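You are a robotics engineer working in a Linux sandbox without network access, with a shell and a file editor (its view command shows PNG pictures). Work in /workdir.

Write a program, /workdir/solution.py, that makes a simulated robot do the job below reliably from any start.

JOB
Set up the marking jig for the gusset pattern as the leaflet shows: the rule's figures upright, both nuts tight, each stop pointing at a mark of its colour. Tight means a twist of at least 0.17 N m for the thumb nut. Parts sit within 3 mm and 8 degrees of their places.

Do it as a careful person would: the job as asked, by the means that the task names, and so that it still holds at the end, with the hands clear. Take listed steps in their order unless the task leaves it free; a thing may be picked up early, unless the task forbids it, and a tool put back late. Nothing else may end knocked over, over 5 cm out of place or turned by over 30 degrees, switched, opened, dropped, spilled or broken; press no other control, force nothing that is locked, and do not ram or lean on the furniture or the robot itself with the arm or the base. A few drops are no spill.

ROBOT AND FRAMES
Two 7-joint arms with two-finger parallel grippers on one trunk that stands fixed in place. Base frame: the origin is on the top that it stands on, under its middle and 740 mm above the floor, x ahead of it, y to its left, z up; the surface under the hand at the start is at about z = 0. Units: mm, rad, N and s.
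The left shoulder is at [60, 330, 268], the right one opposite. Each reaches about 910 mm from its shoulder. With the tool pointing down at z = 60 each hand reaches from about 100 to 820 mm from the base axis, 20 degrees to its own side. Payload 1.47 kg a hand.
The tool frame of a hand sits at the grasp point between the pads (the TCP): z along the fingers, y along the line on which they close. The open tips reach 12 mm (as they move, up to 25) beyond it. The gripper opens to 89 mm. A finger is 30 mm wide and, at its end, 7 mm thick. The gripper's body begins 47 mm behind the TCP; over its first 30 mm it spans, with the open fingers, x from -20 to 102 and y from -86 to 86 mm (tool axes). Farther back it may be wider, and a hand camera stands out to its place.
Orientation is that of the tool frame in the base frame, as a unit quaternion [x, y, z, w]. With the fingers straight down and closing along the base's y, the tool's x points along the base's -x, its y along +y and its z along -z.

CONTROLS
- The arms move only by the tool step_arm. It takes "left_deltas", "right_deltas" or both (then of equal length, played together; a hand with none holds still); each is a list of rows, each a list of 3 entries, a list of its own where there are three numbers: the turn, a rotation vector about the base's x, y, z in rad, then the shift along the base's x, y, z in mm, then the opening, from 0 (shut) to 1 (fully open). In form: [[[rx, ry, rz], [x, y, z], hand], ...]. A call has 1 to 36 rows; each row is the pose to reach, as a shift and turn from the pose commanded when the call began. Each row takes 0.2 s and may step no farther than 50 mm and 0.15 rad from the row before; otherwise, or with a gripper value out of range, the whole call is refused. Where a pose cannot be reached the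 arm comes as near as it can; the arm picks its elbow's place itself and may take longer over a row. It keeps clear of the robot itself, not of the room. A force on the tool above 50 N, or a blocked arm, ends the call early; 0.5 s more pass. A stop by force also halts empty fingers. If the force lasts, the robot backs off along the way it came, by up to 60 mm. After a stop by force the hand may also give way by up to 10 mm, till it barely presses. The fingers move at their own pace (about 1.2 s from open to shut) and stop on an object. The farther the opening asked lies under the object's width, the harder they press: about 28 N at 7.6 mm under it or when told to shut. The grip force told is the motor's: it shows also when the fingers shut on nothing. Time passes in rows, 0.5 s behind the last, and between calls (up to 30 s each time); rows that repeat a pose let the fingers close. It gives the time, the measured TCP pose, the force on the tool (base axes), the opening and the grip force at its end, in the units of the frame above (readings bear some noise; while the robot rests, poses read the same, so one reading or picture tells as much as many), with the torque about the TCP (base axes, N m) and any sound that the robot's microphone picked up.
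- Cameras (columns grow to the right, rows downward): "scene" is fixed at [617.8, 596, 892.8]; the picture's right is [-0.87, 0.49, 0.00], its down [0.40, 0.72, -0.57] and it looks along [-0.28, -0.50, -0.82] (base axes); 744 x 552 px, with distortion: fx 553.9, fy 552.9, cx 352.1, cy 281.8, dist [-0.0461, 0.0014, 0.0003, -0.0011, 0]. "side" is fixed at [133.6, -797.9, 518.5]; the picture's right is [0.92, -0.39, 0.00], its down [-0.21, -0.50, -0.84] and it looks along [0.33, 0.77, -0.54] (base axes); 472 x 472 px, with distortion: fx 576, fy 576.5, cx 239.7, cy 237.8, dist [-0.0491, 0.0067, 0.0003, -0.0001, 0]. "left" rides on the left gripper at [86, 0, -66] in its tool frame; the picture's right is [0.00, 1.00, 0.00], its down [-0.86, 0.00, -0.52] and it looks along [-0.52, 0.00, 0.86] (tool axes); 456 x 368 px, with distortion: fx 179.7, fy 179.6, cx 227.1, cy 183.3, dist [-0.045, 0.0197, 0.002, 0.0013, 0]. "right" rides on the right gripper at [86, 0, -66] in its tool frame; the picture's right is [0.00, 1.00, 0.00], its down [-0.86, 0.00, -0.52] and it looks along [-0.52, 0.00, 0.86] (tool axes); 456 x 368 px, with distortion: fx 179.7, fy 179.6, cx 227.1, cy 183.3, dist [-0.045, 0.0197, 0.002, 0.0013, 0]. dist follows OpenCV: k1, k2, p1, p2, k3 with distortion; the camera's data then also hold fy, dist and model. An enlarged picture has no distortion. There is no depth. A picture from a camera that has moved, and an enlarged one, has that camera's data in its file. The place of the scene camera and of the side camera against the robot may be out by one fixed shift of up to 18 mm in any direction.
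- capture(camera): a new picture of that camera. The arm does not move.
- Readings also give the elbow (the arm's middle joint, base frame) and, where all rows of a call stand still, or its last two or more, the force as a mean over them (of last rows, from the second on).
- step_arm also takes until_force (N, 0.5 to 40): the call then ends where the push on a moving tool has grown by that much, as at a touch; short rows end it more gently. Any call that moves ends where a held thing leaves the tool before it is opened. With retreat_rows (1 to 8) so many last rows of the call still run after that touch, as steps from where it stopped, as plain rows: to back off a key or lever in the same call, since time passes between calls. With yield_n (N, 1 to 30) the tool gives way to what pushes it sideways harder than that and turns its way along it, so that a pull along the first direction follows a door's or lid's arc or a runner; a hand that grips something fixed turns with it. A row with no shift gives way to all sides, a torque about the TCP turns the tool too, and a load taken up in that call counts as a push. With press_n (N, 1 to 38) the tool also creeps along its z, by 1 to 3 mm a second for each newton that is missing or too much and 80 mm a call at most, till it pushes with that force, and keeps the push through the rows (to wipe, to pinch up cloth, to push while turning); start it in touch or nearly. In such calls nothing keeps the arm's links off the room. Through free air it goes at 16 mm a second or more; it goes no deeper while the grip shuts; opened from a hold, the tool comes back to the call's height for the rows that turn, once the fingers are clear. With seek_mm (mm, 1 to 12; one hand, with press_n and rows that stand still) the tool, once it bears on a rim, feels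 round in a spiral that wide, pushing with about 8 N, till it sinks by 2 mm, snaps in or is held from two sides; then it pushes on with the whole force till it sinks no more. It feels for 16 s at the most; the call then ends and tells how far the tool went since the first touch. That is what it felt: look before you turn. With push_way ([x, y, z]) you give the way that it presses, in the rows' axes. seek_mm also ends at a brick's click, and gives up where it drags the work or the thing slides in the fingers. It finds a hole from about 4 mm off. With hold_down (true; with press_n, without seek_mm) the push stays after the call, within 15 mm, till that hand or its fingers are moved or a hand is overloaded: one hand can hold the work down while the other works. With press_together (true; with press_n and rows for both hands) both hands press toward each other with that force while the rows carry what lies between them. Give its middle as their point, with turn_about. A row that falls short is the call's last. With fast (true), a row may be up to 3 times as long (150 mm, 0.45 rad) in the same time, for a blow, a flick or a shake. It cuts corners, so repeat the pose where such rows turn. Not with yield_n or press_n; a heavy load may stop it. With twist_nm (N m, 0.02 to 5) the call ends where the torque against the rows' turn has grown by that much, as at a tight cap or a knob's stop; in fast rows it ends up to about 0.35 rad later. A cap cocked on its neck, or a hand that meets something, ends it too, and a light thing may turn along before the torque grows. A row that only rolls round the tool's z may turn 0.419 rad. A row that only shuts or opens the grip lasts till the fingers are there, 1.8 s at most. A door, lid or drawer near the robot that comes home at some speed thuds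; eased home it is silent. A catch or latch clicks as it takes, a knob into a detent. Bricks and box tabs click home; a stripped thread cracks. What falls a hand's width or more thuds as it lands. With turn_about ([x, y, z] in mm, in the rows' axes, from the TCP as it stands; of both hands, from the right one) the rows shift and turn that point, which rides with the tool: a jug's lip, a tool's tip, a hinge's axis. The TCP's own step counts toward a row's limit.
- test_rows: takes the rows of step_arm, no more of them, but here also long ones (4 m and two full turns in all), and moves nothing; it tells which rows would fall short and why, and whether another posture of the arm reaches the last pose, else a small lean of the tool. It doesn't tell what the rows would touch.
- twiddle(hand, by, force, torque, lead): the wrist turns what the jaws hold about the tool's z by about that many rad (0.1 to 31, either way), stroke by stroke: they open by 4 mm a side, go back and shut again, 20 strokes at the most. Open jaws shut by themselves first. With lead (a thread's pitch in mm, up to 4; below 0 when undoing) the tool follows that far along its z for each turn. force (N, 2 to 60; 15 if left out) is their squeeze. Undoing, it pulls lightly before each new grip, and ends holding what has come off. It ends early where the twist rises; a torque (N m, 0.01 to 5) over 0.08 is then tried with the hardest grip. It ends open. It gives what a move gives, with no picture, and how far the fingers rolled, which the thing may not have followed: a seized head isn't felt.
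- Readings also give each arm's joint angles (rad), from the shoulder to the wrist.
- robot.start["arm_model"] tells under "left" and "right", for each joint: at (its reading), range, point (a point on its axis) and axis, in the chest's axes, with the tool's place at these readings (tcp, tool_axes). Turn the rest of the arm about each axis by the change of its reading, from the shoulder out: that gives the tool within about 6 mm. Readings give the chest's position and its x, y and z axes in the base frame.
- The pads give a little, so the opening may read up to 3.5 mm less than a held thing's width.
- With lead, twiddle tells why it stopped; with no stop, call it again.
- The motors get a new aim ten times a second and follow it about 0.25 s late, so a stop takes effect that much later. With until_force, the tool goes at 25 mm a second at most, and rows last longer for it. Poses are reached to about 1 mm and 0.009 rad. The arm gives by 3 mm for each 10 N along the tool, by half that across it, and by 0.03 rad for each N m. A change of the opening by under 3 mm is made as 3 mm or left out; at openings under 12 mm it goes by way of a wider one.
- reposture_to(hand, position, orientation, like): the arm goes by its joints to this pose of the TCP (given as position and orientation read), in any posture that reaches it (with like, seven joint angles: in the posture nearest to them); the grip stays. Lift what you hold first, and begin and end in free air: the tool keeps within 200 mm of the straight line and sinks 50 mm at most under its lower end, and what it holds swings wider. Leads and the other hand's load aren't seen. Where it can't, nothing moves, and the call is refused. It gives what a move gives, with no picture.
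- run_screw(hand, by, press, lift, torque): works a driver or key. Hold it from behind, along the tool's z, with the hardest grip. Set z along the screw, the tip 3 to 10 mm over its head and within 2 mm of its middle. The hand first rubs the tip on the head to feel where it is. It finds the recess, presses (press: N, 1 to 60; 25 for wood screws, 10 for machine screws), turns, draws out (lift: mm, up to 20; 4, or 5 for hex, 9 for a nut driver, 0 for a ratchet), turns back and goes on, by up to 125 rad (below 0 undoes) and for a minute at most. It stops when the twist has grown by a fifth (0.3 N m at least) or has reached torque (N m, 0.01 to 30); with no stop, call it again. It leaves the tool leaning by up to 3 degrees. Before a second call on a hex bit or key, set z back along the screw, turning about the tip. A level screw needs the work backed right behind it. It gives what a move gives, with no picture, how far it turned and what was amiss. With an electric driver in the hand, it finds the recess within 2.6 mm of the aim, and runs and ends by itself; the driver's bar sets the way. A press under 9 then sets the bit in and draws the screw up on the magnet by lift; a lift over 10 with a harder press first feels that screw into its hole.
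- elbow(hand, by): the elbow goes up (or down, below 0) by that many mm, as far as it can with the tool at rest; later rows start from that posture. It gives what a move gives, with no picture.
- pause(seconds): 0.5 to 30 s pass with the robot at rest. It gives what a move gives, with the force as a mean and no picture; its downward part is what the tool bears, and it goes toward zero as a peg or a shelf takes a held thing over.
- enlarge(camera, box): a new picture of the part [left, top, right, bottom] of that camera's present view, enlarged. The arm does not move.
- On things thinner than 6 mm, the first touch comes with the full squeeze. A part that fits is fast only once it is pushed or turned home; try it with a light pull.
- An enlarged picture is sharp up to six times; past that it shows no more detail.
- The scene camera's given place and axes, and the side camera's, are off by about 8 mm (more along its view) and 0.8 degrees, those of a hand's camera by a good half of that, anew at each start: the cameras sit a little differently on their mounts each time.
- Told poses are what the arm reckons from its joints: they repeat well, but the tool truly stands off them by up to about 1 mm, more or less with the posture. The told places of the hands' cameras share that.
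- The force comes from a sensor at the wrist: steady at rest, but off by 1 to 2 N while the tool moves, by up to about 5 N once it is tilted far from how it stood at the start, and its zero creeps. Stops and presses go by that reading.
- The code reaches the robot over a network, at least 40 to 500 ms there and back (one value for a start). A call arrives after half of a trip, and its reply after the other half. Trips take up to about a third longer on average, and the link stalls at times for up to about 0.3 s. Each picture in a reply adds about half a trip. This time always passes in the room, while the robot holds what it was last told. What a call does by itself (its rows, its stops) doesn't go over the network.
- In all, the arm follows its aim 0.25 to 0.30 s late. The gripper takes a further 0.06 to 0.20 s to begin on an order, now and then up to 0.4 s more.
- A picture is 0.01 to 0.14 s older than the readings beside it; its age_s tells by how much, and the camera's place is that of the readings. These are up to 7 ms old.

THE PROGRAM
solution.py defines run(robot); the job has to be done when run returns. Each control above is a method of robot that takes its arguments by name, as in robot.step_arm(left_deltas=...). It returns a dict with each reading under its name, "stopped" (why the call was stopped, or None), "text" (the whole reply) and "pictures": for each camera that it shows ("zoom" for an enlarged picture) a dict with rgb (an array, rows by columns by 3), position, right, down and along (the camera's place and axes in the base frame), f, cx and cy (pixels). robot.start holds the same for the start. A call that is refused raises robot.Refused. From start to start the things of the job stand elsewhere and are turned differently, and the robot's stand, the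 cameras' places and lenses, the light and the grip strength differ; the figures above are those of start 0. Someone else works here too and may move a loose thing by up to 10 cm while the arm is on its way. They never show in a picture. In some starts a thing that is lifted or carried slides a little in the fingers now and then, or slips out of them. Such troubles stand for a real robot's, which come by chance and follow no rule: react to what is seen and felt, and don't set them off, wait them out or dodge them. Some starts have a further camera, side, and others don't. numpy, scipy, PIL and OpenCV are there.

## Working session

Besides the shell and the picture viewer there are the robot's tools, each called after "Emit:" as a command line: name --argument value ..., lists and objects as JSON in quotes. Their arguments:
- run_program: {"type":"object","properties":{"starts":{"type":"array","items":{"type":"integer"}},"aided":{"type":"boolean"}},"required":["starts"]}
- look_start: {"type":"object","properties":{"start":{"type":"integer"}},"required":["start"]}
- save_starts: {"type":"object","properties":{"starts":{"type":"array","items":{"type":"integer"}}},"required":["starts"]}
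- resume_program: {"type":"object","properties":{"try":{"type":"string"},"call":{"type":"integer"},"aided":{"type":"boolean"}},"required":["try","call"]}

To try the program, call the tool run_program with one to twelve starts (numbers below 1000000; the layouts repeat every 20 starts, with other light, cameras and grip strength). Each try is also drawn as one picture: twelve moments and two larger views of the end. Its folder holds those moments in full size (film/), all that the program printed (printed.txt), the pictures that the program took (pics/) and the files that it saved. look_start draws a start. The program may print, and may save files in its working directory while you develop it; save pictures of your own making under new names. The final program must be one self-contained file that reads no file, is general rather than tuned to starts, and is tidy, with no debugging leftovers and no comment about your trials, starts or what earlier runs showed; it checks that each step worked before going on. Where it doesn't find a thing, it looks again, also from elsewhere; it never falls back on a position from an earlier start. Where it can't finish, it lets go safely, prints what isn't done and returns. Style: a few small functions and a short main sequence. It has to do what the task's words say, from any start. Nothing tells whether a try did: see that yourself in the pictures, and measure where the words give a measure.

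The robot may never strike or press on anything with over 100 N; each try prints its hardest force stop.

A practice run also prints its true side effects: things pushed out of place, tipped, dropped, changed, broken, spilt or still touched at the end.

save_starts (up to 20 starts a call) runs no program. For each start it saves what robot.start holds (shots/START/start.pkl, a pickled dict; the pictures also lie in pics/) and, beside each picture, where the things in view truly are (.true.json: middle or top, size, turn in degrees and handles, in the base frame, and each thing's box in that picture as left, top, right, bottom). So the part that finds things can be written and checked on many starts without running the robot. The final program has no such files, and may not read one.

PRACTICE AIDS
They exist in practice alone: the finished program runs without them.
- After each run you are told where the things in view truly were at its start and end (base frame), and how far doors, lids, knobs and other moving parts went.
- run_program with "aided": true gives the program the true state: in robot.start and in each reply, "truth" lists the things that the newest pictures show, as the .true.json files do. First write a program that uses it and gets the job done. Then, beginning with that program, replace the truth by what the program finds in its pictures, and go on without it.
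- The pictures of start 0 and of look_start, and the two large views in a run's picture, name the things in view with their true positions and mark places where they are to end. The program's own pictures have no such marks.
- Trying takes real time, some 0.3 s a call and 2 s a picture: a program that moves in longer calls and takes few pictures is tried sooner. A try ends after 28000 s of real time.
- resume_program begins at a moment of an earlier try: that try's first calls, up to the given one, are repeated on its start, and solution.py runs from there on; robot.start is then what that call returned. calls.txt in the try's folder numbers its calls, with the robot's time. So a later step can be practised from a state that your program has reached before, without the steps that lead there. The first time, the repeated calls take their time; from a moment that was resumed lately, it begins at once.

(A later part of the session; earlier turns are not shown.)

```bash
cd /workdir; cat src/h_work.py src/z_dev.py
```

```text
# ---------------------------------------------------------------- moving a part

def offset(kind, T, goal, height_share=0.6):
    """How far the farthest corner of a part lies from where it would be at the goal; height counts less."""
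    corners = kind.shape.corners * (Z if kind.likeness > 2 else 1)
    misses = [apply(T, corners) - apply(goal @ turn, corners) for turn in kind.turns[:2]]
    return norm(np.array(misses) * (1, 1, height_share), axis=2).max(1).min()


def scaled(kind, spread):
    """The spread of a small part's pose as it is for this kind: the longer it is, the less it can be turned."""
    return np.array(spread) * np.repeat((1, min(1, 50 / kind.shape.radius)), 3)


def look_at(bench, arm, part, spread, views=()):
    """Take one more picture of a part that lies about where it is expected, and correct its pose."""
    views = [*views, arm.zoom(part.centre, 1.15 * part.shape.radius + 8)]
    merit, T = refit(part.kind, part.pose, views, bench.beside(part), scaled(part.kind, spread))
    if merit < 0.55 or better_twin(part.kind, T, views, bench.beside(part), 5) is not None:
        bench.forget(part)
        raise Trouble(f"the {part.kind.name} does not lie as expected")
    part.pose = T
    return views


def reach_for(bench, arm, part, grasp_pose):
    """Bring the open fingers around the part, looking twice on the way."""
    expected, spread = part.pose, (2, 2, 1.5, 1, 1, 3)
    travel(bench, arm, lookout(part.pose @ grasp_pose))
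    views = look_at(bench, arm, part, spread)
    if arm.feel(backed(part.pose @ grasp_pose, 35), 10) > 3:
        raise Trouble(f"something is in the way of the {part.kind.name}")
    look_at(bench, arm, part, spread, views)
    distance, angle = gap(part.pose, expected)
    if distance > 6 or angle > 8:
        raise Trouble(f"the {part.kind.name} has moved")
    if arm.feel(part.pose @ grasp_pose, 2.5, 4) > 3:
        raise Trouble(f"the fingers don't get around the {part.kind.name}")


def take(bench, leg):
    """Grip the part and lift it."""
    arm, part, grasp = leg.arm, leg.take.part, leg.grasp
    part.pose = leg.take.pose
    reach_for(bench, arm, part, grasp.pose)
    arm.grip(grasp.width - part.kind.squeeze)
    if not arm.grips(grasp.width):
        raise Trouble(f"the fingers missed the {part.kind.name}")
    arm.part, arm.hold = part, inv(arm.pose) @ part.pose
    arm.hold[1, 3] = inv(grasp.pose)[1, 3]
    if arm.feel(lifted(arm.pose, RISE), 5, 12) > 5 or not arm.grips(grasp.width):
        raise Trouble(f"the {part.kind.name} did not come up")


def aim(bench, leg):
    """See how the part sits in the fingers and where the jig lies; returns the tool's pose with the part at its end."""
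    arm, part, kind = leg.arm, leg.take.part, leg.take.part.kind
    part.pose = arm.pose @ arm.hold
    views = [arm.zoom(part.centre, 1.15 * part.shape.radius + 12)]
    merit, T = 0, arm.pose @ arm.hold
    for spread in ((2, 0.5, 2, 1, 2, 1), (8, 0.5, 6, 1.5, 14, 1.5)):
        if merit < 0.7:
            found = refit(kind, arm.pose @ arm.hold, views, bench.beside(part), scaled(kind, spread), arm.pose)
            merit, T = max((merit, T), found, key=first)
    if not arm.grips(leg.grasp.width) or (merit < 0.5 and leg.give.place is not None):
        raise Trouble(f"the {kind.name} has slipped")
    if merit >= 0.5:
        part.pose, arm.hold = T, inv(arm.pose) @ T
    if leg.give.place is None:
        return leg.give.pose @ inv(arm.hold)
    if not kind.bite:
        views.append(arm.zoom(apply(bench.jig.pose, leg.give.place[:3, 3]), 130))
    follow_jig(bench, views)
    return bench.jig.pose @ leg.give.place @ inv(arm.hold)


def line_up(bench, leg, height):
    """Hold the part this high right over its end; returns the tool's pose with the part there."""
    arm, part = leg.arm, leg.take.part
    for look in range(4):
        goal = aim(bench, leg)
        if look and offset(part.kind, part.pose, lifted(goal @ arm.hold, height), 0.2) < 0.8:
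            break
        if Space(bench.things(part)).clearance(leg.grasp.hand, lifted(goal, 1.3 * leg.give.slack), 1) < -1.5:
            raise Trouble(f"the {part.kind.name} has slid too far in the fingers")
        arm.feel(lifted(goal, height))
    return goal


def lower(arm, goal, slack):
    """Lower the hand to within the slack of the goal's height; after a touch, go on from where it has given way to."""
    for force in (4, 6, 9):
        if arm.feel(goal, 1.5, force) < slack:
            return True
        goal = lifted(arm.pose, goal[2, 3] - arm.pose[2, 3])
    return False


def true_up(arm, goal):
    """Slide a part that stands free sideways till the hand is within a millimetre of the goal."""
    for _ in range(4):
        arm.settle()
        miss = (goal - arm.pose)[:3, 3] * (1, 1, 0)
        if norm(miss) < 0.9:
            break
        arm.play([shifted(arm.pose, 0.8 * miss)])


def deliver(bench, leg):
    """Carry the part over its end, line it up, and lower it till it or a finger touches."""
    arm, part, kind = leg.arm, leg.take.part, leg.take.part.kind
    entry, beyond = (0, 5) if leg.give.place is None else (kind.entry, 1.5)
    travel(bench, arm, lifted(leg.give.pose @ inv(arm.hold), kind.entry + HOVER))
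    for _ in range(3):
        goal = line_up(bench, leg, max(entry, leg.give.slack) + 6)
        down = lower(arm, lifted(goal, -beyond), leg.give.slack + 2 * beyond + 1.5)
        if not down and entry and not kind.bite and arm.grips(leg.grasp.width):
            arm.seek()
            down = arm.pose[2, 3] < goal[2, 3] + 3
        if down:
            if leg.give.place is not None and not entry:
                true_up(arm, goal)
            part.pose = goal @ arm.hold
            return
        arm.feel(lifted(goal, entry + 12), 5, 12)
    raise Trouble(f"the {kind.name} does not go in")


def let_go(arm, opening):
    arm.part = None
    arm.grip(opening)
    start = arm.pose
    arm.feel(backed(start, 35), 5, 10)
    arm.play(rows_between(arm.pose, lookout(start), 25))


def put_back(bench, leg):
    """After trouble: lower what the hand still holds where it came from, let go, and have the part looked for."""
    arm, part = leg.arm, leg.take.part
    if arm.part and arm.grips(leg.grasp.width):
        with contextlib.suppress(Trouble):
            if gap(arm.pose @ arm.hold, leg.take.pose)[0] > 15:
                travel(bench, arm, lifted(leg.take.pose @ inv(arm.hold), RISE))
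        arm.feel(lifted(arm.pose, -arm.pose[2, 3]), 3, 4)
    if arm.part:
        part.pose = arm.pose @ arm.hold
        part.pose[2, 3] = min(part.pose[2, 3], 25)
    let_go(arm, leg.grasp.opening)
    bench.forget(part)


def move(bench, leg):
    """Do one leg and see where the part has come to lie. A stance that fails is kept in mind."""
    for step, stance in ((take, leg.take), (deliver, leg.give)):
        try:
            step(bench, leg)
        except Trouble:
            bench.setbacks.append((leg.arm, stance))
            put_back(bench, leg)
            raise
    let_go(leg.arm, leg.grasp.opening)
    leg.take.part.moves += 1
    look_at(bench, leg.arm, leg.take.part, (1.5, 1.5, 1, 2, 2, 2))


def nudge(bench, kind):
    """Push a part of this kind that no grasp reaches into more room, and have it looked for."""
    arm, part, start, shift = plan_push(bench, kind)
    travel(bench, arm, lookout(start))
    if arm.feel(backed(start, 35), 10) < 3 and arm.feel(start, 2.5, 4) < 3:
        arm.feel(shifted(start, shift), 2.5, 5)
        arm.play([shifted(arm.pose, -0.1 * shift)])
        part.pose = shifted(part.pose, (arm.pose - start)[:3, 3])
    let_go(arm, 0)
    bench.forget(part)


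def put_in_place(bench, kind, place):
    """Bring a part of this kind to its place, given in the jig's frame, and return it."""
    for _ in range(8):
        if bench.hints or not bench.loose(kind):
            search(bench)
        for part in bench.parts:
            if part.kind is kind and offset(kind, part.pose, bench.jig.pose @ place) < kind.leeway:
                part.place, bench.setbacks = place, []
                return part
        if not bench.loose(kind):
            raise Trouble(f"the {kind.name} was not found")
        leg = plan_move(bench, kind, place)
        if not leg:
            nudge(bench, kind)
            continue
        try:
            move(bench, leg)
        except JigMoved:
            raise
        except Trouble as trouble:
            print(f"Trying again: {trouble}.")
    raise Trouble(f"the {kind.name} could not be fitted")


# ---------------------------------------------------------------- the nuts

STUD_THREAD = 6


def plan_strokes(bench, nut):
    """An arm, the grasp with which its strokes on the nut begin, and how far it is free to roll from there."""
    space = Space(bench.things(nut))
    grasps = np.array([pointing_down(0, 0, fingertip(24) - 2.5) @ turn for turn in NUT.turns])
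    arms = sorted(bench.arms, key=lambda arm: arm.distance_to(nut.centre) + 200 * arm.parked)
    for steps, arm in itertools.product((10, 6, 4, 2), arms):
        costs = [strain(arm, T, space) + 9 * (space.clearance(hand_shape(38), T, 3) < 3) for T in nut.pose @ grasps]
        for cost, k in sorted((np.roll(costs, -k)[:steps + 1].max(), k) for k in range(len(grasps))):
            if cost < 2.5:
                make_way(bench, arm)
                arm.asked, stroke = 36, nut.pose @ np.roll(grasps, -k, 0)[:steps + 1]
                if way_to(bench, arm, lookout(stroke[0]), stroke):
                    return arm, grasps[k], steps * 2 * np.pi / len(grasps)
    raise Trouble("no hand has room to turn the nut")


def screw_on(bench, x):
    """Set a nut on the stud at this x, screw it down until the twist rises, and give it one more hard stroke."""
    nut = put_in_place(bench, NUT, flat(x, 23, 23 + STUD_THREAD))
    nut.pose, seat = bench.jig.pose @ nut.place, lifted(nut.place, -STUD_THREAD)
    arm, grasp_pose, sweep = plan_strokes(bench, nut)
    travel(bench, arm, lookout(nut.pose @ grasp_pose))
    for distance in (35, 0):
        follow_jig(bench, [arm.zoom(nut.centre, 130)])
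        if arm.feel(backed(nut.pose @ grasp_pose, distance), 5, 4) > 2.5:
            let_go(arm, 36)
            bench.forget(nut)
            raise Trouble("the fingers don't get around the nut")
    start = arm.pose
    firm = any(arm.stroke(start, sweep, 0.2) for _ in range(int(2 * np.pi * (STUD_THREAD + 2) / sweep)))
    arm.stroke(start, min(sweep, 0.7), 0.28)
    let_go(arm, 36)
    follow_jig(bench, [arm.zoom(nut.centre, 130)])
    nut.pose = bench.jig.pose @ seat
    look_at(bench, arm, nut, (0.5, 0.5, 3, 1, 1, 1))
    if not firm or offset(NUT, nut.pose, bench.jig.pose @ seat, 1) > 4:
        bench.forget(nut)
        raise Trouble("a nut is not tight")
    nut.place = seat


# ---------------------------------------------------------------- the job

def read_marks(bench):
    """For each kind of stop, the slots (their x in the jig) that face the pattern's marks of its colour."""
    pattern = next(part for part in bench.parts if part.kind is PATTERN)
    arm = min(bench.arms, key=lambda arm: arm.distance_to(pattern.centre) + 200 * arm.parked)
    views = []
    for turn in (0, 90, -90, 45):
        look_from(bench, arm, pattern.centre, 260, turn)
        views += [arm.zoom(apply(pattern.pose, (x, 20, 2)), 85) for x in (-65, 65)]
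        T = fit(pattern.shape, pattern.pose, views, (2, 2, 0.5, 0.1, 0.1, 0.5), bench.beside(pattern))
        slots = {kind: SLOTS[marks_seen(kind.colours, apply(T, PATTERN.marks), views) > 0.45] for kind in STOPS}
        if all(len(slots[kind]) == kind.count for kind in STOPS):
            return slots
    raise Trouble("the pattern's marks could not be read")


def disturbed(bench):
    """Look over the jig from two sides; returns the parts that have left their places."""
    found = []
    for side in (-1, 1):
        parts = [part for part in bench.parts if part.place is not None and part.kind not in (RULE, PATTERN, NUT)
                 and side * (part.place[0, 3] - 1) > 0]
        middle = apply(bench.jig.pose, (90 * side, 0, 20))
        arm, shots = min(bench.arms, key=lambda arm: arm.distance_to(middle) + 200 * arm.parked), []
        for turn in (-70, 70):
            look_from(bench, arm, middle, 280, turn)
            shots.append([arm.zoom(middle, 150)] + [arm.zoom(p.centre, 1.15 * p.shape.radius + 15) for p in parts])
        wide_views, *close_views = map(list, zip(*shots))
        follow_jig(bench, wide_views)
        for part, views in zip(parts, close_views):
            merit, T = refit(part.kind, part.pose, views, bench.beside(part), (1.5, 1.5, 1, 2, 2, 2))
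            turned_round = better_twin(part.kind, T, views, bench.beside(part), 5) is not None
            if merit < 0.55 or turned_round or offset(part.kind, T, part.pose) > part.kind.leeway:
                found.append(part)
    return found


def recheck(bench):
    """See that all parts are still in their places, and put back those that aren't."""
    for _ in range(2):
        strays = disturbed(bench)
        for part in strays:
            bench.forget(part)
            persist(bench, put_in_place, part.kind, part.place)
        if not strays:
            break


def persist(bench, step, *arguments):
    """Do a step of the job; after trouble, take stock anew and try again."""
    for attempt in range(4):
        try:
            if attempt or not bench.trays:
                take_stock(bench, attempt)
            return step(bench, *arguments)
        except Trouble as trouble:
            if attempt == 3:
                raise
            print(f"Looking again: {trouble}.")


def assemble(bench):
    """The leaflet's steps, in its order."""
    persist(bench, put_in_place, RULE, flat(0, 23, 20))
    for x in (-168, 168):
        persist(bench, screw_on, x)
    persist(bench, put_in_place, FENCE, flat(-165, -40, 20))
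    persist(bench, put_in_place, PATTERN, flat(0, -23, 20))
    for kind, slots in persist(bench, read_marks).items():
        for x in slots:
            persist(bench, put_in_place, kind, flat(x, 52, 20))
    persist(bench, put_in_place, SQUARE, flat(38, -20.2, 22))
    for x in (-85, 108):
        persist(bench, put_in_place, WEIGHT, flat(x, -27, 22))
    persist(bench, put_in_place, PENCIL, flat(172, -45, 6))
    persist(bench, recheck)


def run(robot):
    bench = Bench(robot)
    try:
        assemble(bench)
        print("The jig is set up.")
    except Trouble as trouble:
        undone = [kind.name for kind in KINDS if bench.loose(kind) or kind in bench.missing()]
        print(f"Not done: {trouble}. Still to be fitted: {', '.join(undone) or 'nothing'}.")
    for arm in bench.arms:
        with contextlib.suppress(Trouble):
            park(bench, arm)




# ================================================================ DEV ONLY
import pickle as _pk, time as _tm, traceback as _tb
_F = open("dev.txt", "w", buffering=1); _LOG = []; _S = {"n": 0, "t": 0, "truth": [], "bench": None}
def _say(*a): print(f"[{_S['n']:4d} {_S['t']:6.0f}]", *a, file=_F)
class _Spy:
    def __init__(s, r): s.r, s.start, s.Refused = r, r.start, r.Refused
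    def __getattr__(s, name):
        def call(**k):
            _S["n"] += 1
            try: r = getattr(s.r, name)(**k)
            except s.r.Refused as e: _say("REFUSED", name, str(e)[:200]); raise
            _S["t"] = r.get("time_s", _S["t"])
            if r.get("truth"): _S["truth"] = r["truth"]
            side = k.get("hand") or ("left" if "left_deltas" in k else "right")
            if r.get("stopped") or r.get("sound") or r.get("sounds"):
                _say("   stop", name, side, str(r.get("stopped"))[:110], r.get(side + "_position"), r.get(side + "_contact_force"), r.get("sound") or r.get("sounds") or "")
            if name == "test_rows":
                for key in r:
                    if "fall short" in key: _say("   test", key[:5], len(k[side + "_deltas"]), str(r[key])[:130])
            return r
        return call
def _p(T): return f"{T[:3, 3].round(1)} yaw{np.degrees(yaw_of(T)):.1f} up{np.degrees(np.arccos(T[2, 2].clip(-1, 1))):.1f}"
def _tr(kind, T):
    c = apply(T, kind.shape.centre); w = kind.name.split()
    ts = [t for t in _S["truth"] if all(x in t["name"] for x in w)]
    if not ts: return ""
    t = min(ts, key=lambda t: norm(c - t["centre"])); e = c - t["centre"]
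    return f"| err {e.round(1)} tyaw {t['yaw']} ttilt {t.get('tilt')}" if norm(e) < 30 else "| no truth near"
def _vs(views): return [dict(id=v.id, f=v.f, centre=v.centre, tool=v.tool, mount=v.mount, opening=v.opening, grey=v.grey) for v in views]
def _os(others): return [(o.kind.name if o.kind else [k for k, v in globals().items() if v is o.shape][0], o.pose) for o in others]
def _wrap(name, after=None, before=None, owner=None):
    f = getattr(owner, name) if owner else globals()[name]
    def g(*a, **k):
        if before: before(*a, **k)
        t = _tm.process_time()
        try: r = f(*a, **k)
        except Trouble as e:
            if not getattr(e, "said", 0): e.said = 1; _say("TROUBLE in", name, e)
            raise
        if after: after(r, _tm.process_time() - t, *a, **k)
        return r
    setattr(owner, name, g) if owner else globals().__setitem__(name, g)
_wrap("picture", lambda v, dt, *a: setattr(v, "id", _S["n"]), owner=Arm)
_depth = [0]
def _refit(r, dt, kind, T, views, others, spread, axes=None):
    if _depth[0]: return
    _LOG.append(("refit", _S["n"], kind.name, T, _vs(views), _os(others), spread, axes, r))
    _say(f"   see {kind.name} m{r[0]:.2f} d{(r[1][:3, 3] - T[:3, 3]).round(1)} a{gap(T, r[1])[1]:.1f} {_p(r[1])}", _tr(kind, r[1]))
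_wrap("refit", _refit)
def _locate(r, dt, kind, place, views, others, hint=None):
    _depth[0] = 0; _LOG.append(("locate", _S["n"], kind.name, place, _vs(views), _os(others), hint, r))
    _say(f"   locate {kind.name} at {place.round()} m{r[0]:.2f} {_p(r[1])} {dt:.1f}s", _tr(kind, r[1]))
_wrap("locate", _locate, lambda *a: _depth.__setitem__(0, 1))
def _leg(leg, dt, *a):
    if not leg: return _say("NO LEG", a[1].name, f"{dt:.1f}s")
    g = leg.grasp
    _say(f"LEG {leg.take.part.kind.name} {leg.arm.side} from {_p(leg.take.pose)} w{g.width:.1f}/{g.opening:.0f} gc{g.cost:.1f} lean{lean_of(leg.take.pose @ g.pose):.0f}>{lean_of(leg.give.pose @ g.pose):.0f} str {leg.take.strain(leg.arm):.1f} {leg.give.strain(leg.arm):.1f} tight {leg.take.tightness(g):.1f} {leg.give.tightness(g):.1f}", "SEAT" if leg.give.place is not None else "REST", _p(leg.give.pose), f"{dt:.1f}s")
_wrap("plan_move", _leg)
_wrap("plan_push", lambda r, dt, *a: _say("PUSH", r[0].side, _p(r[1].pose), _p(r[2]), r[3].round()))
_wrap("go_home", lambda r, dt, arm: _say("HOME", arm.side, _p(arm.pose)), owner=Arm)
def _state(b): return [(o.kind.name if o.kind else None, o.pose, o.place) for o in b.things()]
_wrap("choose_leg", None, lambda b, *a: _LOG.append(("state", _S["n"], _state(b), b.top)))
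_wrap("feel", lambda r, dt, arm, goal, *a: r > 0.01 and _say(f"   feel short {r:.1f} at {arm.pose[:3, 3].round(1)} F{arm.reading('contact_force')}"), owner=Arm)
_wrap("play", lambda r, dt, arm, poses, **k: not r and not k and _say(f"   PLAY failed {arm.side} {np.round(gap(arm.pose, poses[-1]), 1)} q{arm.reading('joint angles').round(2)}"), owner=Arm)
_wrap("grip", lambda r, dt, arm, w: _say(f"   grip {w:.1f} -> {arm.opening} {arm.reading('gripper_force')}N F{arm.reading('contact_force')} at {arm.pose[:3, 3].round(1)} q{arm.reading('joint angles').round(1)}"), owner=Arm)
_wrap("raise_elbow", lambda r, dt, arm: _say(f"   elbow {arm.side} q{arm.reading('joint angles').round(1)} {arm.reading('elbow')}"), owner=Arm)
_wrap("stroke", lambda r, dt, arm, *a: _say(f"   stroke {a[1]:.1f} {r} {arm.pose[:3, 3].round(1)}"), owner=Arm)
_wrap("set_camera", lambda r, dt, b, arm, *a: _say("camera", arm.side, r, _p(b.jig.pose), (inv(MOUNT) @ arm.mount)[:3, 3].round(1)))
_wrap("seek", lambda r, dt, arm: _say(f"   SEEK {arm.pose[:3, 3].round(1)} F{arm.reading('contact_force')}"), owner=Arm)
_wrap("true_up", lambda r, dt, arm, goal: _say(f"   trued {(arm.pose - goal)[:3, 3].round(1)}"))
_wrap("resurvey", lambda r, dt, b, *a: _say("RESURVEY", _p(b.jig.pose), [_p(t.pose) for t in b.trays]))
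_wrap("move_jig", None, lambda b, T: _say(f"   jig d{(T[:3, 3] - b.jig.pose[:3, 3]).round(1)} a{gap(T, b.jig.pose)[1]:.2f}"), owner=Bench)
_wrap("search", lambda r, dt, b, *a: _say("searched; missing", [k.name for k in b.missing()], "leaflet", _p(b.leaflet.pose), "trays", [_p(t.pose) for t in b.trays]))
_wrap("put_in_place", lambda r, dt, b, kind, place: _say(f"PLACED {kind.name} off {offset(kind, r.pose, b.jig.pose @ place):.1f}"))
_wrap("read_marks", lambda r, dt, b: _say("marks", {k.name: (v / 25.4 + 6).round() for k, v in r.items()}))
_wrap("plan_strokes", lambda r, dt, *a: _say("STROKES", r[0].side, round(r[2], 2)))
_wrap("disturbed", lambda r, dt, b: _say("disturbed", [p.kind.name for p in r]))
for _n in ("take", "deliver", "move", "screw_on", "go", "look_from", "survey", "recheck", "take_stock"): _wrap(_n)
_run = run
def run(robot):
    _LOG.append(("start", {k: v for k, v in robot.start.items() if k not in ("truth",)}))
    try: _run(_Spy(robot))
    except Exception: _say(_tb.format_exc()); raise
    finally: _pk.dump(_LOG, open("log.pkl", "wb"))
```

Emit:
run_program --starts '[75,67,62,71,63,60,65,66,68,72,77,78]' --aided true

```text
start 75: the program ran to its end; ended at 1802 s after 944 calls; force stops 0; side effects: none; picture: runs/027_start75/film.png
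truly, at the start (base frame, mm): marking jig middle [350.0, 70.0, 18.0], turned -90.0 degrees; gusset pattern middle [339.0, 492.0, 22.0], turned -14.0 degrees; inch rule middle [320.0, 416.0, 23.0], turned -14.0 degrees; end fence middle [253.0, 393.0, 21.0], turned 84.0 degrees; short pencil middle [198.0, 385.0, 61.0], turned -104.0 degrees; try square middle [193.0, -261.0, 17.0], turned -85.0 degrees; brass weight middle [255.0, -375.0, 25.0], turned 157.0 degrees; brass weight middle [280.0, -245.0, 25.0], turned 119.0 degrees; red notch stop middle [338.0, -258.0, 25.0], turned -85.0 degrees; yellow notch stop middle [479.0, -132.0, 16.0], turned 158.0 degrees; red notch stop middle [460.0, -360.0, 23.0], turned 121.0 degrees; blue notch stop middle [334.0, -208.0, 25.0], turned -85.0 degrees; red notch stop middle [448.0, -226.0, 23.0], turned 5.0 degrees; yellow notch stop middle [296.0, -303.0, 23.0], turned 172.0 degrees; blue notch stop middle [418.0, -301.0, 25.0], turned -85.0 degrees; thumb nut middle [373.0, 341.0, 20.0], turned -104.0 degrees
truly, at the end (base frame, mm): marking jig middle [350.0, 70.0, 18.0], turned -90.0 degrees; gusset pattern middle [327.0, 71.0, 21.0], turned -90.0 degrees; inch rule middle [373.0, 70.0, 22.0], turned -90.0 degrees; end fence middle [309.0, 235.0, 23.0], turned 90.0 degrees; short pencil middle [305.0, -102.0, 60.0], turned -107.0 degrees; try square middle [330.0, 32.0, 32.0], turned -90.0 degrees; brass weight middle [323.0, -39.0, 40.0], turned 140.0 degrees; brass weight middle [323.0, 155.0, 40.0], turned -151.0 degrees; red notch stop middle [398.0, 45.0, 24.0], turned -90.0 degrees; yellow notch stop middle [398.0, 172.0, 24.0], turned -90.0 degrees; red notch stop middle [397.0, 197.0, 24.0], turned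 -90.0 degrees; blue notch stop middle [397.0, 70.0, 24.0], turned -90.0 degrees; red notch stop middle [397.0, 121.0, 24.0], turned -89.0 degrees; yellow notch stop middle [398.0, -6.0, 24.0], turned -90.0 degrees; blue notch stop middle [398.0, -57.0, 24.0], turned -90.0 degrees; thumb nut middle [373.0, -98.0, 30.0], turned -138.0 degrees
Trying again: the left hand was stopped on its way.
The jig is set up.

start 67: the program ran to its end; ended at 1856 s after 909 calls; force stops 0; side effects: none; picture: runs/027_start67/film.png
truly, at the start (base frame, mm): marking jig middle [329.0, -157.0, 18.0], turned 169.0 degrees; gusset pattern middle [283.0, 193.0, 22.0], turned 18.0 degrees; inch rule middle [307.0, 119.0, 23.0], turned 18.0 degrees; end fence middle [307.0, 55.0, 24.0], turned -72.0 degrees; short pencil middle [221.0, 27.0, 61.0], turned -72.0 degrees; try square middle [273.0, -485.0, 17.0], turned -137.0 degrees; brass weight middle [433.0, -573.0, 25.0], turned -50.0 degrees; brass weight middle [266.0, -597.0, 25.0], turned -25.0 degrees; red notch stop middle [408.0, -475.0, 25.0], turned -83.0 degrees; yellow notch stop middle [478.0, -341.0, 16.0], turned 113.0 degrees; red notch stop middle [533.0, -572.0, 23.0], turned 147.0 degrees; blue notch stop middle [402.0, -425.0, 25.0], turned -83.0 degrees; red notch stop middle [577.0, -500.0, 8.0], turned -165.0 degrees; yellow notch stop middle [414.0, -524.0, 25.0], turned -83.0 degrees; blue notch stop middle [489.0, -516.0, 25.0], turned -83.0 degrees; thumb nut middle [407.0, 76.0, 15.0], turned 122.0 degrees
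truly, at the end (base frame, mm): marking jig middle [329.0, -157.0, 18.0], turned 169.0 degrees; gusset pattern middle [333.0, -134.0, 21.0], turned 169.0 degrees; inch rule middle [325.0, -179.0, 22.0], turned 169.0 degrees; end fence middle [499.0, -150.0, 23.0], turned -11.0 degrees; short pencil middle [169.0, -80.0, 60.0], turned 149.0 degrees; try square middle [296.0, -130.0, 32.0], turned 169.0 degrees; brass weight middle [418.0, -147.0, 40.0], turned -13.0 degrees; brass weight middle [229.0, -109.0, 40.0], turned -3.0 degrees; red notch stop middle [370.0, -214.0, 24.0], turned 169.0 degrees; yellow notch stop middle [245.0, -189.0, 24.0], turned 169.0 degrees; red notch stop middle [445.0, -228.0, 24.0], turned 169.0 degrees; blue notch stop middle [320.0, -204.0, 24.0], turned 169.0 degrees; red notch stop middle [295.0, -199.0, 24.0], turned 169.0 degrees; yellow notch stop middle [420.0, -223.0, 24.0], turned 169.0 degrees; blue notch stop middle [195.0, -179.0, 24.0], turned 169.0 degrees; thumb nut middle [160.0, -147.0, 30.0], turned -5.0 degrees
Trying again: the rule did not come up.
The jig is set up.

start 62: the program ran to its end; ended at 1024 s after 720 calls; force stops 0; side effects: none; picture: runs/027_start62/film.png
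truly, at the start (base frame, mm): marking jig middle [332.0, 148.0, 18.0], turned 155.0 degrees; gusset pattern middle [364.0, 541.0, 22.0], turned -9.0 degrees; inch rule middle [352.0, 464.0, 23.0], turned -9.0 degrees; end fence middle [275.0, 394.0, 21.0], turned 81.0 degrees; short pencil middle [234.0, 422.0, 61.0], turned -99.0 degrees; try square middle [226.0, -222.0, 17.0], turned -81.0 degrees; brass weight middle [236.0, -322.0, 25.0], turned -81.0 degrees; brass weight middle [316.0, -269.0, 25.0], turned 74.0 degrees; red notch stop middle [326.0, -213.0, 23.0], turned -74.0 degrees; yellow notch stop middle [437.0, -89.0, 16.0], turned -148.0 degrees; red notch stop middle [445.0, -318.0, 23.0], turned 53.0 degrees; blue notch stop middle [362.0, -160.0, 25.0], turned -81.0 degrees; red notch stop middle [546.0, -150.0, 16.0], turned 104.0 degrees; yellow notch stop middle [378.0, -259.0, 25.0], turned -81.0 degrees; blue notch stop middle [453.0, -247.0, 25.0], turned -81.0 degrees; thumb nut middle [383.0, 355.0, 12.0], turned 171.0 degrees
truly, at the end (base frame, mm): marking jig middle [332.0, 148.0, 18.0], turned 155.0 degrees; gusset pattern middle [364.0, 541.0, 22.0], turned -9.0 degrees; inch rule middle [318.0, 119.0, 22.0], turned 158.0 degrees; end fence middle [275.0, 395.0, 21.0], turned 81.0 degrees; short pencil middle [234.0, 422.0, 61.0], turned -99.0 degrees; try square middle [226.0, -222.0, 17.0], turned -81.0 degrees; brass weight middle [236.0, -322.0, 25.0], turned -81.0 degrees; brass weight middle [316.0, -269.0, 25.0], turned 74.0 degrees; red notch stop middle [326.0, -213.0, 23.0], turned -74.0 degrees; yellow notch stop middle [437.0, -89.0, 16.0], turned -148.0 degrees; red notch stop middle [445.0, -318.0, 23.0],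 turned 53.0 degrees; blue notch stop middle [362.0, -160.0, 25.0], turned -81.0 degrees; red notch stop middle [546.0, -150.0, 16.0], turned 104.0 degrees; yellow notch stop middle [378.0, -259.0, 25.0], turned -81.0 degrees; blue notch stop middle [453.0, -247.0, 25.0], turned -81.0 degrees; thumb nut middle [383.0, 355.0, 12.0], turned 171.0 degrees
Trying again: the rule did not come up.
Looking again: no grasp reaches the rule.
Looking again: the left hand has no free way.
Looking again: the left hand has no free way.
Not done: the left hand has no free way. Still to be fitted: rule, pattern, pencil, fence, try square, weight, red stop, yellow stop, blue stop, nut.

start 71: the program ran to its end; ended at 3138 s after 1583 calls; force stops 0; side effects: none; picture: runs/027_start71/film.png
truly, at the start (base frame, mm): marking jig middle [267.0, 89.0, 18.0], turned 41.0 degrees; gusset pattern middle [352.0, 501.0, 22.0], turned -13.0 degrees; inch rule middle [334.0, 425.0, 23.0], turned -13.0 degrees; end fence middle [301.0, 371.0, 24.0], turned -103.0 degrees; short pencil middle [213.0, 392.0, 61.0], turned -103.0 degrees; try square middle [260.0, -218.0, 17.0], turned -123.0 degrees; brass weight middle [248.0, -334.0, 25.0], turned 68.0 degrees; brass weight middle [346.0, -355.0, 25.0], turned -153.0 degrees; red notch stop middle [328.0, -271.0, 23.0], turned -88.0 degrees; yellow notch stop middle [545.0, -173.0, 8.0], turned 88.0 degrees; red notch stop middle [426.0, -370.0, 23.0], turned 91.0 degrees; blue notch stop middle [414.0, -202.0, 23.0], turned 179.0 degrees; red notch stop middle [530.0, -246.0, 16.0], turned -93.0 degrees; yellow notch stop middle [374.0, -306.0, 25.0], turned -95.0 degrees; blue notch stop middle [409.0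, -316.0, 15.0], turned -34.0 degrees; thumb nut middle [389.0, 351.0, 20.0], turned -103.0 degrees
truly, at the end (base frame, mm): marking jig middle [266.0, 90.0, 18.0], turned 41.0 degrees; gusset pattern middle [281.0, 72.0, 21.0], turned 41.0 degrees; inch rule middle [251.0, 106.0, 22.0], turned 41.0 degrees; end fence middle [168.0, -49.0, 23.0], turned 41.0 degrees; short pencil middle [425.0, 168.0, 60.0], turned -97.0 degrees; try square middle [309.0, 99.0, 32.0], turned 41.0 degrees; brass weight middle [220.0, 13.0, 40.0], turned -144.0 degrees; brass weight middle [367.0, 140.0, 40.0], turned -39.0 degrees; red notch stop middle [197.0, 93.0, 24.0], turned 41.0 degrees; yellow notch stop middle [293.0, 176.0, 24.0], turned 41.0 degrees; red notch stop middle [140.0, 42.0, 24.0], turned 41.0 degrees; blue notch stop middle [236.0, 126.0, 24.0], turned 41.0 degrees; red notch stop middle [254.0, 142.0, 24.0], turned 41.0 degrees; yellow notch stop middle [159.0, 59.0, 24.0], turned 41.0 degrees; blue notch stop middle [331.0, 209.0, 24.0], turned 41.0 degrees; thumb nut middle [124.0, -3.0, 30.0], turned -72.0 degrees
Looking again: no grasp reaches the pattern.
Looking again: no grasp reaches the pattern.
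Looking again: no grasp reaches the pattern.
Trying again: the yellow stop does not lie as expected.
The jig is set up.

start 63: the program ran to its end; ended at 1717 s after 835 calls; force stops 0; side effects: none; picture: runs/027_start63/film.png
truly, at the start (base frame, mm): marking jig middle [363.0, 258.0, 18.0], turned 2.0 degrees; gusset pattern middle [337.0, 600.0, 22.0], turned 0.0 degrees; inch rule middle [336.0, 522.0, 23.0], turned 0.0 degrees; end fence middle [316.0, 462.0, 24.0], turned -90.0 degrees; short pencil middle [226.0, 462.0, 61.0], turned -90.0 degrees; try square middle [248.0, -90.0, 17.0], turned 0.0 degrees; brass weight middle [418.0, -167.0, 25.0], turned 116.0 degrees; brass weight middle [325.0, -177.0, 25.0], turned 9.0 degrees; red notch stop middle [337.0, -51.0, 23.0], turned 180.0 degrees; yellow notch stop middle [429.0, 12.0, 23.0], turned -162.0 degrees; red notch stop middle [529.0, -209.0, 8.0], turned 6.0 degrees; blue notch stop middle [349.0, -16.0, 15.0], turned 4.0 degrees; red notch stop middle [424.0, -35.0, 15.0], turned -15.0 degrees; yellow notch stop middle [402.0, -109.0, 25.0], turned -80.0 degrees; blue notch stop middle [564.0, -78.0, 8.0], turned 67.0 degrees; thumb nut middle [406.0, 461.0, 20.0], turned -90.0 degrees
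truly, at the end (base frame, mm): marking jig middle [363.0, 258.0, 18.0], turned 3.0 degrees; gusset pattern middle [370.0, 236.0, 28.0], turned 2.0 degrees; inch rule middle [361.0, 281.0, 22.0], turned 3.0 degrees; end fence middle [200.0, 210.0, 23.0], turned -177.0 degrees; short pencil middle [226.0, 462.0, 61.0], turned -90.0 degrees; try square middle [248.0, -90.0, 17.0], turned 0.0 degrees; brass weight middle [418.0, -167.0, 25.0], turned 116.0 degrees; brass weight middle [325.0, -177.0, 25.0], turned 9.0 degrees; red notch stop middle [337.0, -51.0, 23.0], turned 180.0 degrees; yellow notch stop middle [429.0, 12.0, 23.0], turned -162.0 degrees; red notch stop middle [529.0, -209.0, 8.0], turned 6.0 degrees; blue notch stop middle [349.0, -16.0, 15.0], turned 4.0 degrees; red notch stop middle [424.0, -35.0, 15.0], turned -15.0 degrees; yellow notch stop middle [402.0, -109.0, 25.0], turned -80.0 degrees; blue notch stop middle [564.0, -78.0, 8.0], turned 67.0 degrees; thumb nut middle [194.0, 273.0, 30.0], turned 118.0 degrees
Trying again: the rule did not come up.
Looking again: the pattern's marks could not be read.
Looking again: the pattern's marks could not be read.
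Looking again: the pattern's marks could not be read.
Not done: the pattern's marks could not be read. Still to be fitted: pencil, try square, weight, red stop, yellow stop, blue stop.

start 60: the program ran to its end; ended at 1415 s after 757 calls; force stops 0; side effects: none; picture: runs/027_start60/film.png
truly, at the start (base frame, mm): marking jig middle [400.0, 20.0, 18.0], turned -90.0 degrees; gusset pattern middle [425.0, 448.0, 22.0], turned -9.0 degrees; inch rule middle [414.0, 371.0, 23.0], turned -9.0 degrees; end fence middle [385.0, 315.0, 24.0], turned -99.0 degrees; short pencil middle [296.0, 328.0, 61.0], turned -99.0 degrees; try square middle [253.0, -263.0, 17.0], turned -127.0 degrees; brass weight middle [250.0, -348.0, 25.0], turned -103.0 degrees; brass weight middle [347.0, -285.0, 25.0], turned -66.0 degrees; red notch stop middle [413.0, -289.0, 25.0], turned -93.0 degrees; yellow notch stop middle [519.0, -257.0, 23.0], turned -72.0 degrees; red notch stop middle [514.0, -400.0, 21.0], turned 177.0 degrees; blue notch stop middle [416.0, -239.0, 25.0], turned -93.0 degrees; red notch stop middle [489.0, -293.0, 25.0], turned -93.0 degrees; yellow notch stop middle [441.0, -369.0, 15.0], turned 145.0 degrees; blue notch stop middle [524.0, -343.0, 23.0], turned 143.0 degrees; thumb nut middle [474.0, 301.0, 20.0], turned -99.0 degrees
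truly, at the end (base frame, mm): marking jig middle [400.0, 20.0, 18.0], turned -90.0 degrees; gusset pattern middle [377.0, 20.0, 21.0], turned -90.0 degrees; inch rule middle [423.0, 21.0, 22.0], turned -90.0 degrees; end fence middle [359.0, 185.0, 23.0], turned 90.0 degrees; short pencil middle [355.0, -151.0, 60.0], turned -103.0 degrees; try square middle [380.0, -18.0, 32.0], turned -90.0 degrees; brass weight middle [373.0, -88.0, 40.0], turned 37.0 degrees; brass weight middle [372.0, 106.0, 40.0], turned 99.0 degrees; red notch stop middle [447.0, 147.0, 24.0], turned -90.0 degrees; yellow notch stop middle [447.0, 122.0, 24.0], turned -90.0 degrees; red notch stop middle [447.0, -5.0, 24.0], turned -90.0 degrees; blue notch stop middle [447.0, 21.0, 24.0], turned -90.0 degrees; red notch stop middle [447.0, 71.0, 24.0], turned -90.0 degrees; yellow notch stop middle [448.0, -56.0, 24.0], turned -90.0 degrees; blue notch stop middle [447.0, -107.0, 24.0], turned -90.0 degrees; thumb nut middle [423.0, -148.0, 30.0], turned -11.0 degrees
The jig is set up.

start 65: the program ran to its end; ended at 1670 s after 832 calls; force stops 0; side effects: none; picture: runs/027_start65/film.png
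truly, at the start (base frame, mm): marking jig middle [400.0, 20.0, 18.0], turned -90.0 degrees; gusset pattern middle [372.0, 435.0, 22.0], turned -3.0 degrees; inch rule middle [369.0, 358.0, 23.0], turned -3.0 degrees; end fence middle [346.0, 298.0, 24.0], turned -93.0 degrees; short pencil middle [256.0, 302.0, 61.0], turned -93.0 degrees; try square middle [314.0, -347.0, 17.0], turned 14.0 degrees; brass weight middle [215.0, -308.0, 25.0], turned 50.0 degrees; brass weight middle [348.0, -411.0, 25.0], turned 86.0 degrees; red notch stop middle [392.0, -318.0, 25.0], turned -79.0 degrees; yellow notch stop middle [486.0, -245.0, 21.0], turned 11.0 degrees; red notch stop middle [442.0, -403.0, 15.0], turned -170.0 degrees; blue notch stop middle [410.0, -245.0, 23.0], turned -45.0 degrees; red notch stop middle [433.0, -282.0, 23.0], turned -85.0 degrees; yellow notch stop middle [401.0, -367.0, 25.0], turned -79.0 degrees; blue notch stop middle [550.0, -377.0, 16.0], turned 34.0 degrees; thumb nut middle [429.0, 309.0, 15.0], turned 73.0 degrees
truly, at the end (base frame, mm): marking jig middle [400.0, 20.0, 18.0], turned -90.0 degrees; gusset pattern middle [377.0, 20.0, 21.0], turned -90.0 degrees; inch rule middle [423.0, 21.0, 22.0], turned -90.0 degrees; end fence middle [360.0, 186.0, 23.0], turned -90.0 degrees; short pencil middle [356.0, -152.0, 60.0], turned 82.0 degrees; try square middle [379.0, -17.0, 32.0], turned -89.0 degrees; brass weight middle [373.0, 105.0, 40.0], turned 50.0 degrees; brass weight middle [374.0, -88.0, 40.0], turned 56.0 degrees; red notch stop middle [448.0, 71.0, 24.0], turned -90.0 degrees; yellow notch stop middle [447.0, -56.0, 24.0], turned -90.0 degrees; red notch stop middle [448.0, -4.0, 24.0], turned -90.0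 degrees; blue notch stop middle [448.0, 20.0, 24.0], turned -90.0 degrees; red notch stop middle [447.0, 148.0, 24.0], turned -90.0 degrees; yellow notch stop middle [447.0, 123.0, 24.0], turned -90.0 degrees; blue notch stop middle [447.0, -107.0, 24.0], turned -90.0 degrees; thumb nut middle [422.0, 189.0, 30.0], turned -8.0 degrees
The jig is set up.

start 66: the program ran to its end; ended at 1404 s after 739 calls; force stops 0; side effects: none; picture: runs/027_start66/film.png
truly, at the start (base frame, mm): marking jig middle [328.0, 36.0, 18.0], turned -157.0 degrees; gusset pattern middle [363.0, 421.0, 22.0], turned 10.0 degrees; inch rule middle [377.0, 344.0, 23.0], turned 10.0 degrees; end fence middle [232.0, 240.0, 19.0], turned -39.0 degrees; short pencil middle [280.0, 265.0, 61.0], turned -80.0 degrees; try square middle [223.0, -244.0, 17.0], turned -95.0 degrees; brass weight middle [314.0, -257.0, 25.0], turned 26.0 degrees; brass weight middle [255.0, -339.0, 25.0], turned -89.0 degrees; red notch stop middle [381.0, -261.0, 25.0], turned -96.0 degrees; yellow notch stop middle [457.0, -192.0, 23.0], turned 122.0 degrees; red notch stop middle [511.0, -422.0, 15.0], turned -158.0 degrees; blue notch stop middle [365.0, -184.0, 23.0], turned -105.0 degrees; red notch stop middle [488.0, -243.0, 22.0], turned 175.0 degrees; yellow notch stop middle [396.0, -335.0, 23.0], turned -174.0 degrees; blue notch stop middle [452.0, -318.0, 25.0], turned -96.0 degrees; thumb nut middle [446.0, 284.0, 15.0], turned -51.0 degrees
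truly, at the end (base frame, mm): marking jig middle [328.0, 36.0, 18.0], turned -157.0 degrees; gusset pattern middle [320.0, 57.0, 21.0], turned -157.0 degrees; inch rule middle [337.0, 15.0, 22.0], turned -157.0 degrees; end fence middle [465.0, 138.0, 23.0], turned 23.0 degrees; short pencil middle [152.0, 11.0, 60.0], turned -35.0 degrees; try square middle [286.0, 40.0, 32.0], turned -157.0 degrees; brass weight middle [396.0, 95.0, 40.0], turned -173.0 degrees; brass weight middle [217.0, 19.0, 40.0], turned 55.0 degrees; red notch stop middle [464.0, 42.0, 24.0], turned -157.0 degrees; yellow notch stop middle [440.0, 32.0, 24.0], turned -157.0 degrees; red notch stop middle [323.0, -18.0, 24.0], turned -157.0 degrees; blue notch stop middle [229.0, -57.0, 24.0], turned -157.0 degrees; red notch stop middle [393.0, 13.0, 24.0], turned -157.0 degrees; yellow notch stop middle [277.0, -37.0, 24.0], turned -157.0 degrees; blue notch stop middle [347.0, -7.0, 24.0], turned -157.0 degrees; thumb nut middle [182.0, -50.0, 30.0], turned 12.0 degrees
The jig is set up.

start 68: the program ran to its end; ended at 1629 s after 843 calls; force stops 0; side effects: none; picture: runs/027_start68/film.png
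truly, at the start (base frame, mm): marking jig middle [329.0, 70.0, 18.0], turned -120.0 degrees; gusset pattern middle [351.0, 483.0, 22.0], turned 3.0 degrees; inch rule middle [355.0, 405.0, 23.0], turned 3.0 degrees; end fence middle [191.0, 336.0, 21.0], turned 42.0 degrees; short pencil middle [248.0, 340.0, 61.0], turned -87.0 degrees; try square middle [203.0, -227.0, 17.0], turned -96.0 degrees; brass weight middle [312.0, -346.0, 25.0], turned 63.0 degrees; brass weight middle [272.0, -245.0, 25.0], turned 10.0 degrees; red notch stop middle [345.0, -252.0, 25.0], turned -96.0 degrees; yellow notch stop middle [404.0, -216.0, 23.0], turned 13.0 degrees; red notch stop middle [411.0, -359.0, 25.0], turned -96.0 degrees; blue notch stop middle [351.0, -202.0, 25.0], turned -96.0 degrees; red notch stop middle [489.0, -285.0, 16.0], turned -6.0 degrees; yellow notch stop middle [340.0, -301.0, 25.0], turned -96.0 degrees; blue notch stop middle [393.0, -308.0, 23.0], turned 83.0 degrees; thumb nut middle [389.0, 328.0, 14.0], turned -113.0 degrees
truly, at the end (base frame, mm): marking jig middle [329.0, 70.0, 18.0], turned -120.0 degrees; gusset pattern middle [309.0, 82.0, 21.0], turned -120.0 degrees; inch rule middle [350.0, 59.0, 22.0], turned -120.0 degrees; end fence middle [377.0, 233.0, 23.0], turned -120.0 degrees; short pencil middle [204.0, -55.0, 60.0], turned 47.0 degrees; try square middle [293.0, 48.0, 32.0], turned -120.0 degrees; brass weight middle [252.0, -10.0, 40.0], turned 169.0 degrees; brass weight middle [349.0, 157.0, 40.0], turned -22.0 degrees; red notch stop middle [434.0, 156.0, 24.0], turned -120.0 degrees; yellow notch stop middle [421.0, 134.0, 24.0], turned -120.0 degrees; red notch stop middle [396.0, 90.0, 24.0], turned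 -120.0 degrees; blue notch stop middle [370.0, 46.0, 24.0], turned -120.0 degrees; red notch stop middle [357.0, 25.0, 24.0], turned -120.0 degrees; yellow notch stop middle [332.0, -20.0, 24.0], turned -120.0 degrees; blue notch stop middle [307.0, -63.0, 24.0], turned -120.0 degrees; thumb nut middle [265.0, -87.0, 30.0], turned 127.0 degrees
Trying again: the nut did not come up.
The jig is set up.

start 72: the program ran to its end; ended at 1723 s after 933 calls; force stops 0; side effects: none; picture: runs/027_start72/film.png
truly, at the start (base frame, mm): marking jig middle [316.0, 57.0, 18.0], turned 180.0 degrees; gusset pattern middle [373.0, 388.0, 22.0], turned 3.0 degrees; inch rule middle [377.0, 310.0, 23.0], turned 3.0 degrees; end fence middle [360.0, 249.0, 24.0], turned -87.0 degrees; short pencil middle [271.0, 244.0, 61.0], turned -87.0 degrees; try square middle [216.0, -297.0, 17.0], turned -81.0 degrees; brass weight middle [227.0, -398.0, 25.0], turned -81.0 degrees; brass weight middle [400.0, -283.0, 25.0], turned 164.0 degrees; red notch stop middle [287.0, -265.0, 23.0], turned -157.0 degrees; yellow notch stop middle [407.0, -197.0, 27.0], turned 27.0 degrees; red notch stop middle [407.0, -389.0, 23.0], turned 112.0 degrees; blue notch stop middle [343.0, -215.0, 23.0], turned -74.0 degrees; red notch stop middle [456.0, -232.0, 23.0], turned -100.0 degrees; yellow notch stop middle [361.0, -383.0, 23.0], turned 28.0 degrees; blue notch stop middle [425.0, -346.0, 23.0], turned 111.0 degrees; thumb nut middle [450.0, 254.0, 20.0], turned -87.0 degrees
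truly, at the end (base frame, mm): marking jig middle [316.0, 57.0, 18.0], turned 180.0 degrees; gusset pattern middle [316.0, 80.0, 21.0], turned 180.0 degrees; inch rule middle [316.0, 34.0, 22.0], turned 180.0 degrees; end fence middle [481.0, 97.0, 23.0], turned 180.0 degrees; short pencil middle [144.0, 102.0, 60.0], turned -63.0 degrees; try square middle [277.0, 78.0, 32.0], turned 180.0 degrees; brass weight middle [208.0, 84.0, 40.0], turned 56.0 degrees; brass weight middle [402.0, 85.0, 40.0], turned -44.0 degrees; red notch stop middle [443.0, 9.0, 24.0], turned 180.0 degrees; yellow notch stop middle [418.0, 9.0, 24.0], turned -180.0 degrees; red notch stop middle [291.0, 10.0, 24.0], turned 180.0 degrees; blue notch stop middle [189.0, 10.0, 24.0], turned 180.0 degrees; red notch stop middle [367.0, 10.0, 24.0], turned 180.0 degrees; yellow notch stop middle [240.0, 10.0, 24.0], turned 180.0 degrees; blue notch stop middle [316.0, 10.0, 24.0], turned 180.0 degrees; thumb nut middle [484.0, 34.0, 30.0], turned -72.0 degrees
Trying again: the left hand was stopped on its way.
Trying again: the right hand was stopped on its way.
The jig is set up.

start 77: the program ran to its end; ended at 1868 s after 915 calls; force stops 1, the hardest at 50 N; side effects: none; picture: runs/027_start77/film.png
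truly, at the start (base frame, mm): marking jig middle [340.0, 130.0, 18.0], turned 141.0 degrees; gusset pattern middle [295.0, 519.0, 22.0], turned 10.0 degrees; inch rule middle [308.0, 442.0, 23.0], turned 10.0 degrees; end fence middle [252.0, 362.0, 24.0], turned -159.0 degrees; short pencil middle [210.0, 365.0, 61.0], turned -80.0 degrees; try square middle [252.0, -175.0, 17.0], turned -160.0 degrees; brass weight middle [223.0, -299.0, 25.0], turned -76.0 degrees; brass weight middle [296.0, -281.0, 25.0], turned -76.0 degrees; red notch stop middle [346.0, -175.0, 25.0], turned -76.0 degrees; yellow notch stop middle [435.0, -95.0, 20.0], turned 29.0 degrees; red notch stop middle [472.0, -243.0, 23.0], turned -44.0 degrees; blue notch stop middle [334.0, -127.0, 25.0], turned -76.0 degrees; red notch stop middle [420.0, -157.0, 25.0], turned -76.0 degrees; yellow notch stop middle [327.0, -217.0, 23.0], turned 101.0 degrees; blue notch stop middle [412.0, -213.0, 23.0], turned -179.0 degrees; thumb nut middle [347.0, 402.0, 14.0], turned 172.0 degrees
truly, at the end (base frame, mm): marking jig middle [340.0, 130.0, 18.0], turned 141.0 degrees; gusset pattern middle [355.0, 148.0, 21.0], turned 141.0 degrees; inch rule middle [326.0, 112.0, 22.0], turned 141.0 degrees; end fence middle [493.0, 57.0, 23.0], turned 141.0 degrees; short pencil middle [235.0, 273.0, 60.0], turned -48.0 degrees; try square middle [323.0, 171.0, 32.0], turned 141.0 degrees; brass weight middle [274.0, 219.0, 40.0], turned -118.0 degrees; brass weight middle [423.0, 96.0, 40.0], turned -101.0 degrees; red notch stop middle [409.0, 13.0, 24.0], turned 141.0 degrees; yellow notch stop middle [251.0, 142.0, 24.0], turned 141.0 degrees; red notch stop middle [290.0, 109.0, 24.0],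 turned 141.0 degrees; blue notch stop middle [310.0, 93.0, 24.0], turned 141.0 degrees; red notch stop middle [349.0, 61.0, 24.0], turned 141.0 degrees; yellow notch stop middle [389.0, 29.0, 24.0], turned 141.0 degrees; blue notch stop middle [212.0, 173.0, 24.0], turned 141.0 degrees; thumb nut middle [195.0, 218.0, 30.0], turned -46.0 degrees
Trying again: the left hand was stopped on its way.
The jig is set up.

start 78: the program ran to its end; ended at 1690 s after 829 calls; force stops 0; side effects: none; picture: runs/027_start78/film.png
truly, at the start (base frame, mm): marking jig middle [361.0, 89.0, 18.0], turned -177.0 degrees; gusset pattern middle [401.0, 600.0, 22.0], turned -6.0 degrees; inch rule middle [393.0, 522.0, 23.0], turned -6.0 degrees; end fence middle [540.0, 376.0, 15.0], turned 2.0 degrees; short pencil middle [277.0, 475.0, 61.0], turned -96.0 degrees; try square middle [247.0, -101.0, 17.0], turned -104.0 degrees; brass weight middle [301.0, -227.0, 25.0], turned -75.0 degrees; brass weight middle [363.0, -239.0, 25.0], turned -2.0 degrees; red notch stop middle [361.0, -101.0, 23.0], turned -114.0 degrees; yellow notch stop middle [536.0, -54.0, 27.0], turned 116.0 degrees; red notch stop middle [452.0, -279.0, 16.0], turned -70.0 degrees; blue notch stop middle [415.0, -33.0, 8.0], turned -13.0 degrees; red notch stop middle [489.0, -130.0, 25.0], turned -90.0 degrees; yellow notch stop middle [333.0, -158.0, 23.0], turned 58.0 degrees; blue notch stop middle [489.0, -180.0, 25.0], turned -90.0 degrees; thumb nut middle [431.0, 434.0, 17.0], turned -54.0 degrees
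truly, at the end (base frame, mm): marking jig middle [361.0, 89.0, 18.0], turned -177.0 degrees; gusset pattern middle [360.0, 113.0, 21.0], turned -177.0 degrees; inch rule middle [363.0, 67.0, 22.0], turned -177.0 degrees; end fence middle [524.0, 138.0, 23.0], turned -177.0 degrees; short pencil middle [187.0, 125.0, 60.0], turned 145.0 degrees; try square middle [322.0, 109.0, 32.0], turned -177.0 degrees; brass weight middle [251.0, 111.0, 40.0], turned 4.0 degrees; brass weight middle [445.0, 120.0, 40.0], turned 136.0 degrees; red notch stop middle [491.0, 49.0, 24.0], turned -177.0 degrees; yellow notch stop middle [465.0, 47.0, 24.0], turned -177.0 degrees; red notch stop middle [338.0, 41.0, 24.0], turned -177.0 degrees; blue notch stop middle [237.0, 35.0, 24.0], turned -177.0 degrees; red notch stop middle [415.0, 44.0, 24.0], turned -177.0 degrees; yellow notch stop middle [288.0, 38.0, 24.0], turned -177.0 degrees; blue notch stop middle [364.0, 42.0, 24.0], turned -177.0 degrees; thumb nut middle [194.0, 57.0, 30.0], turned 61.0 degrees
The jig is set up.
```

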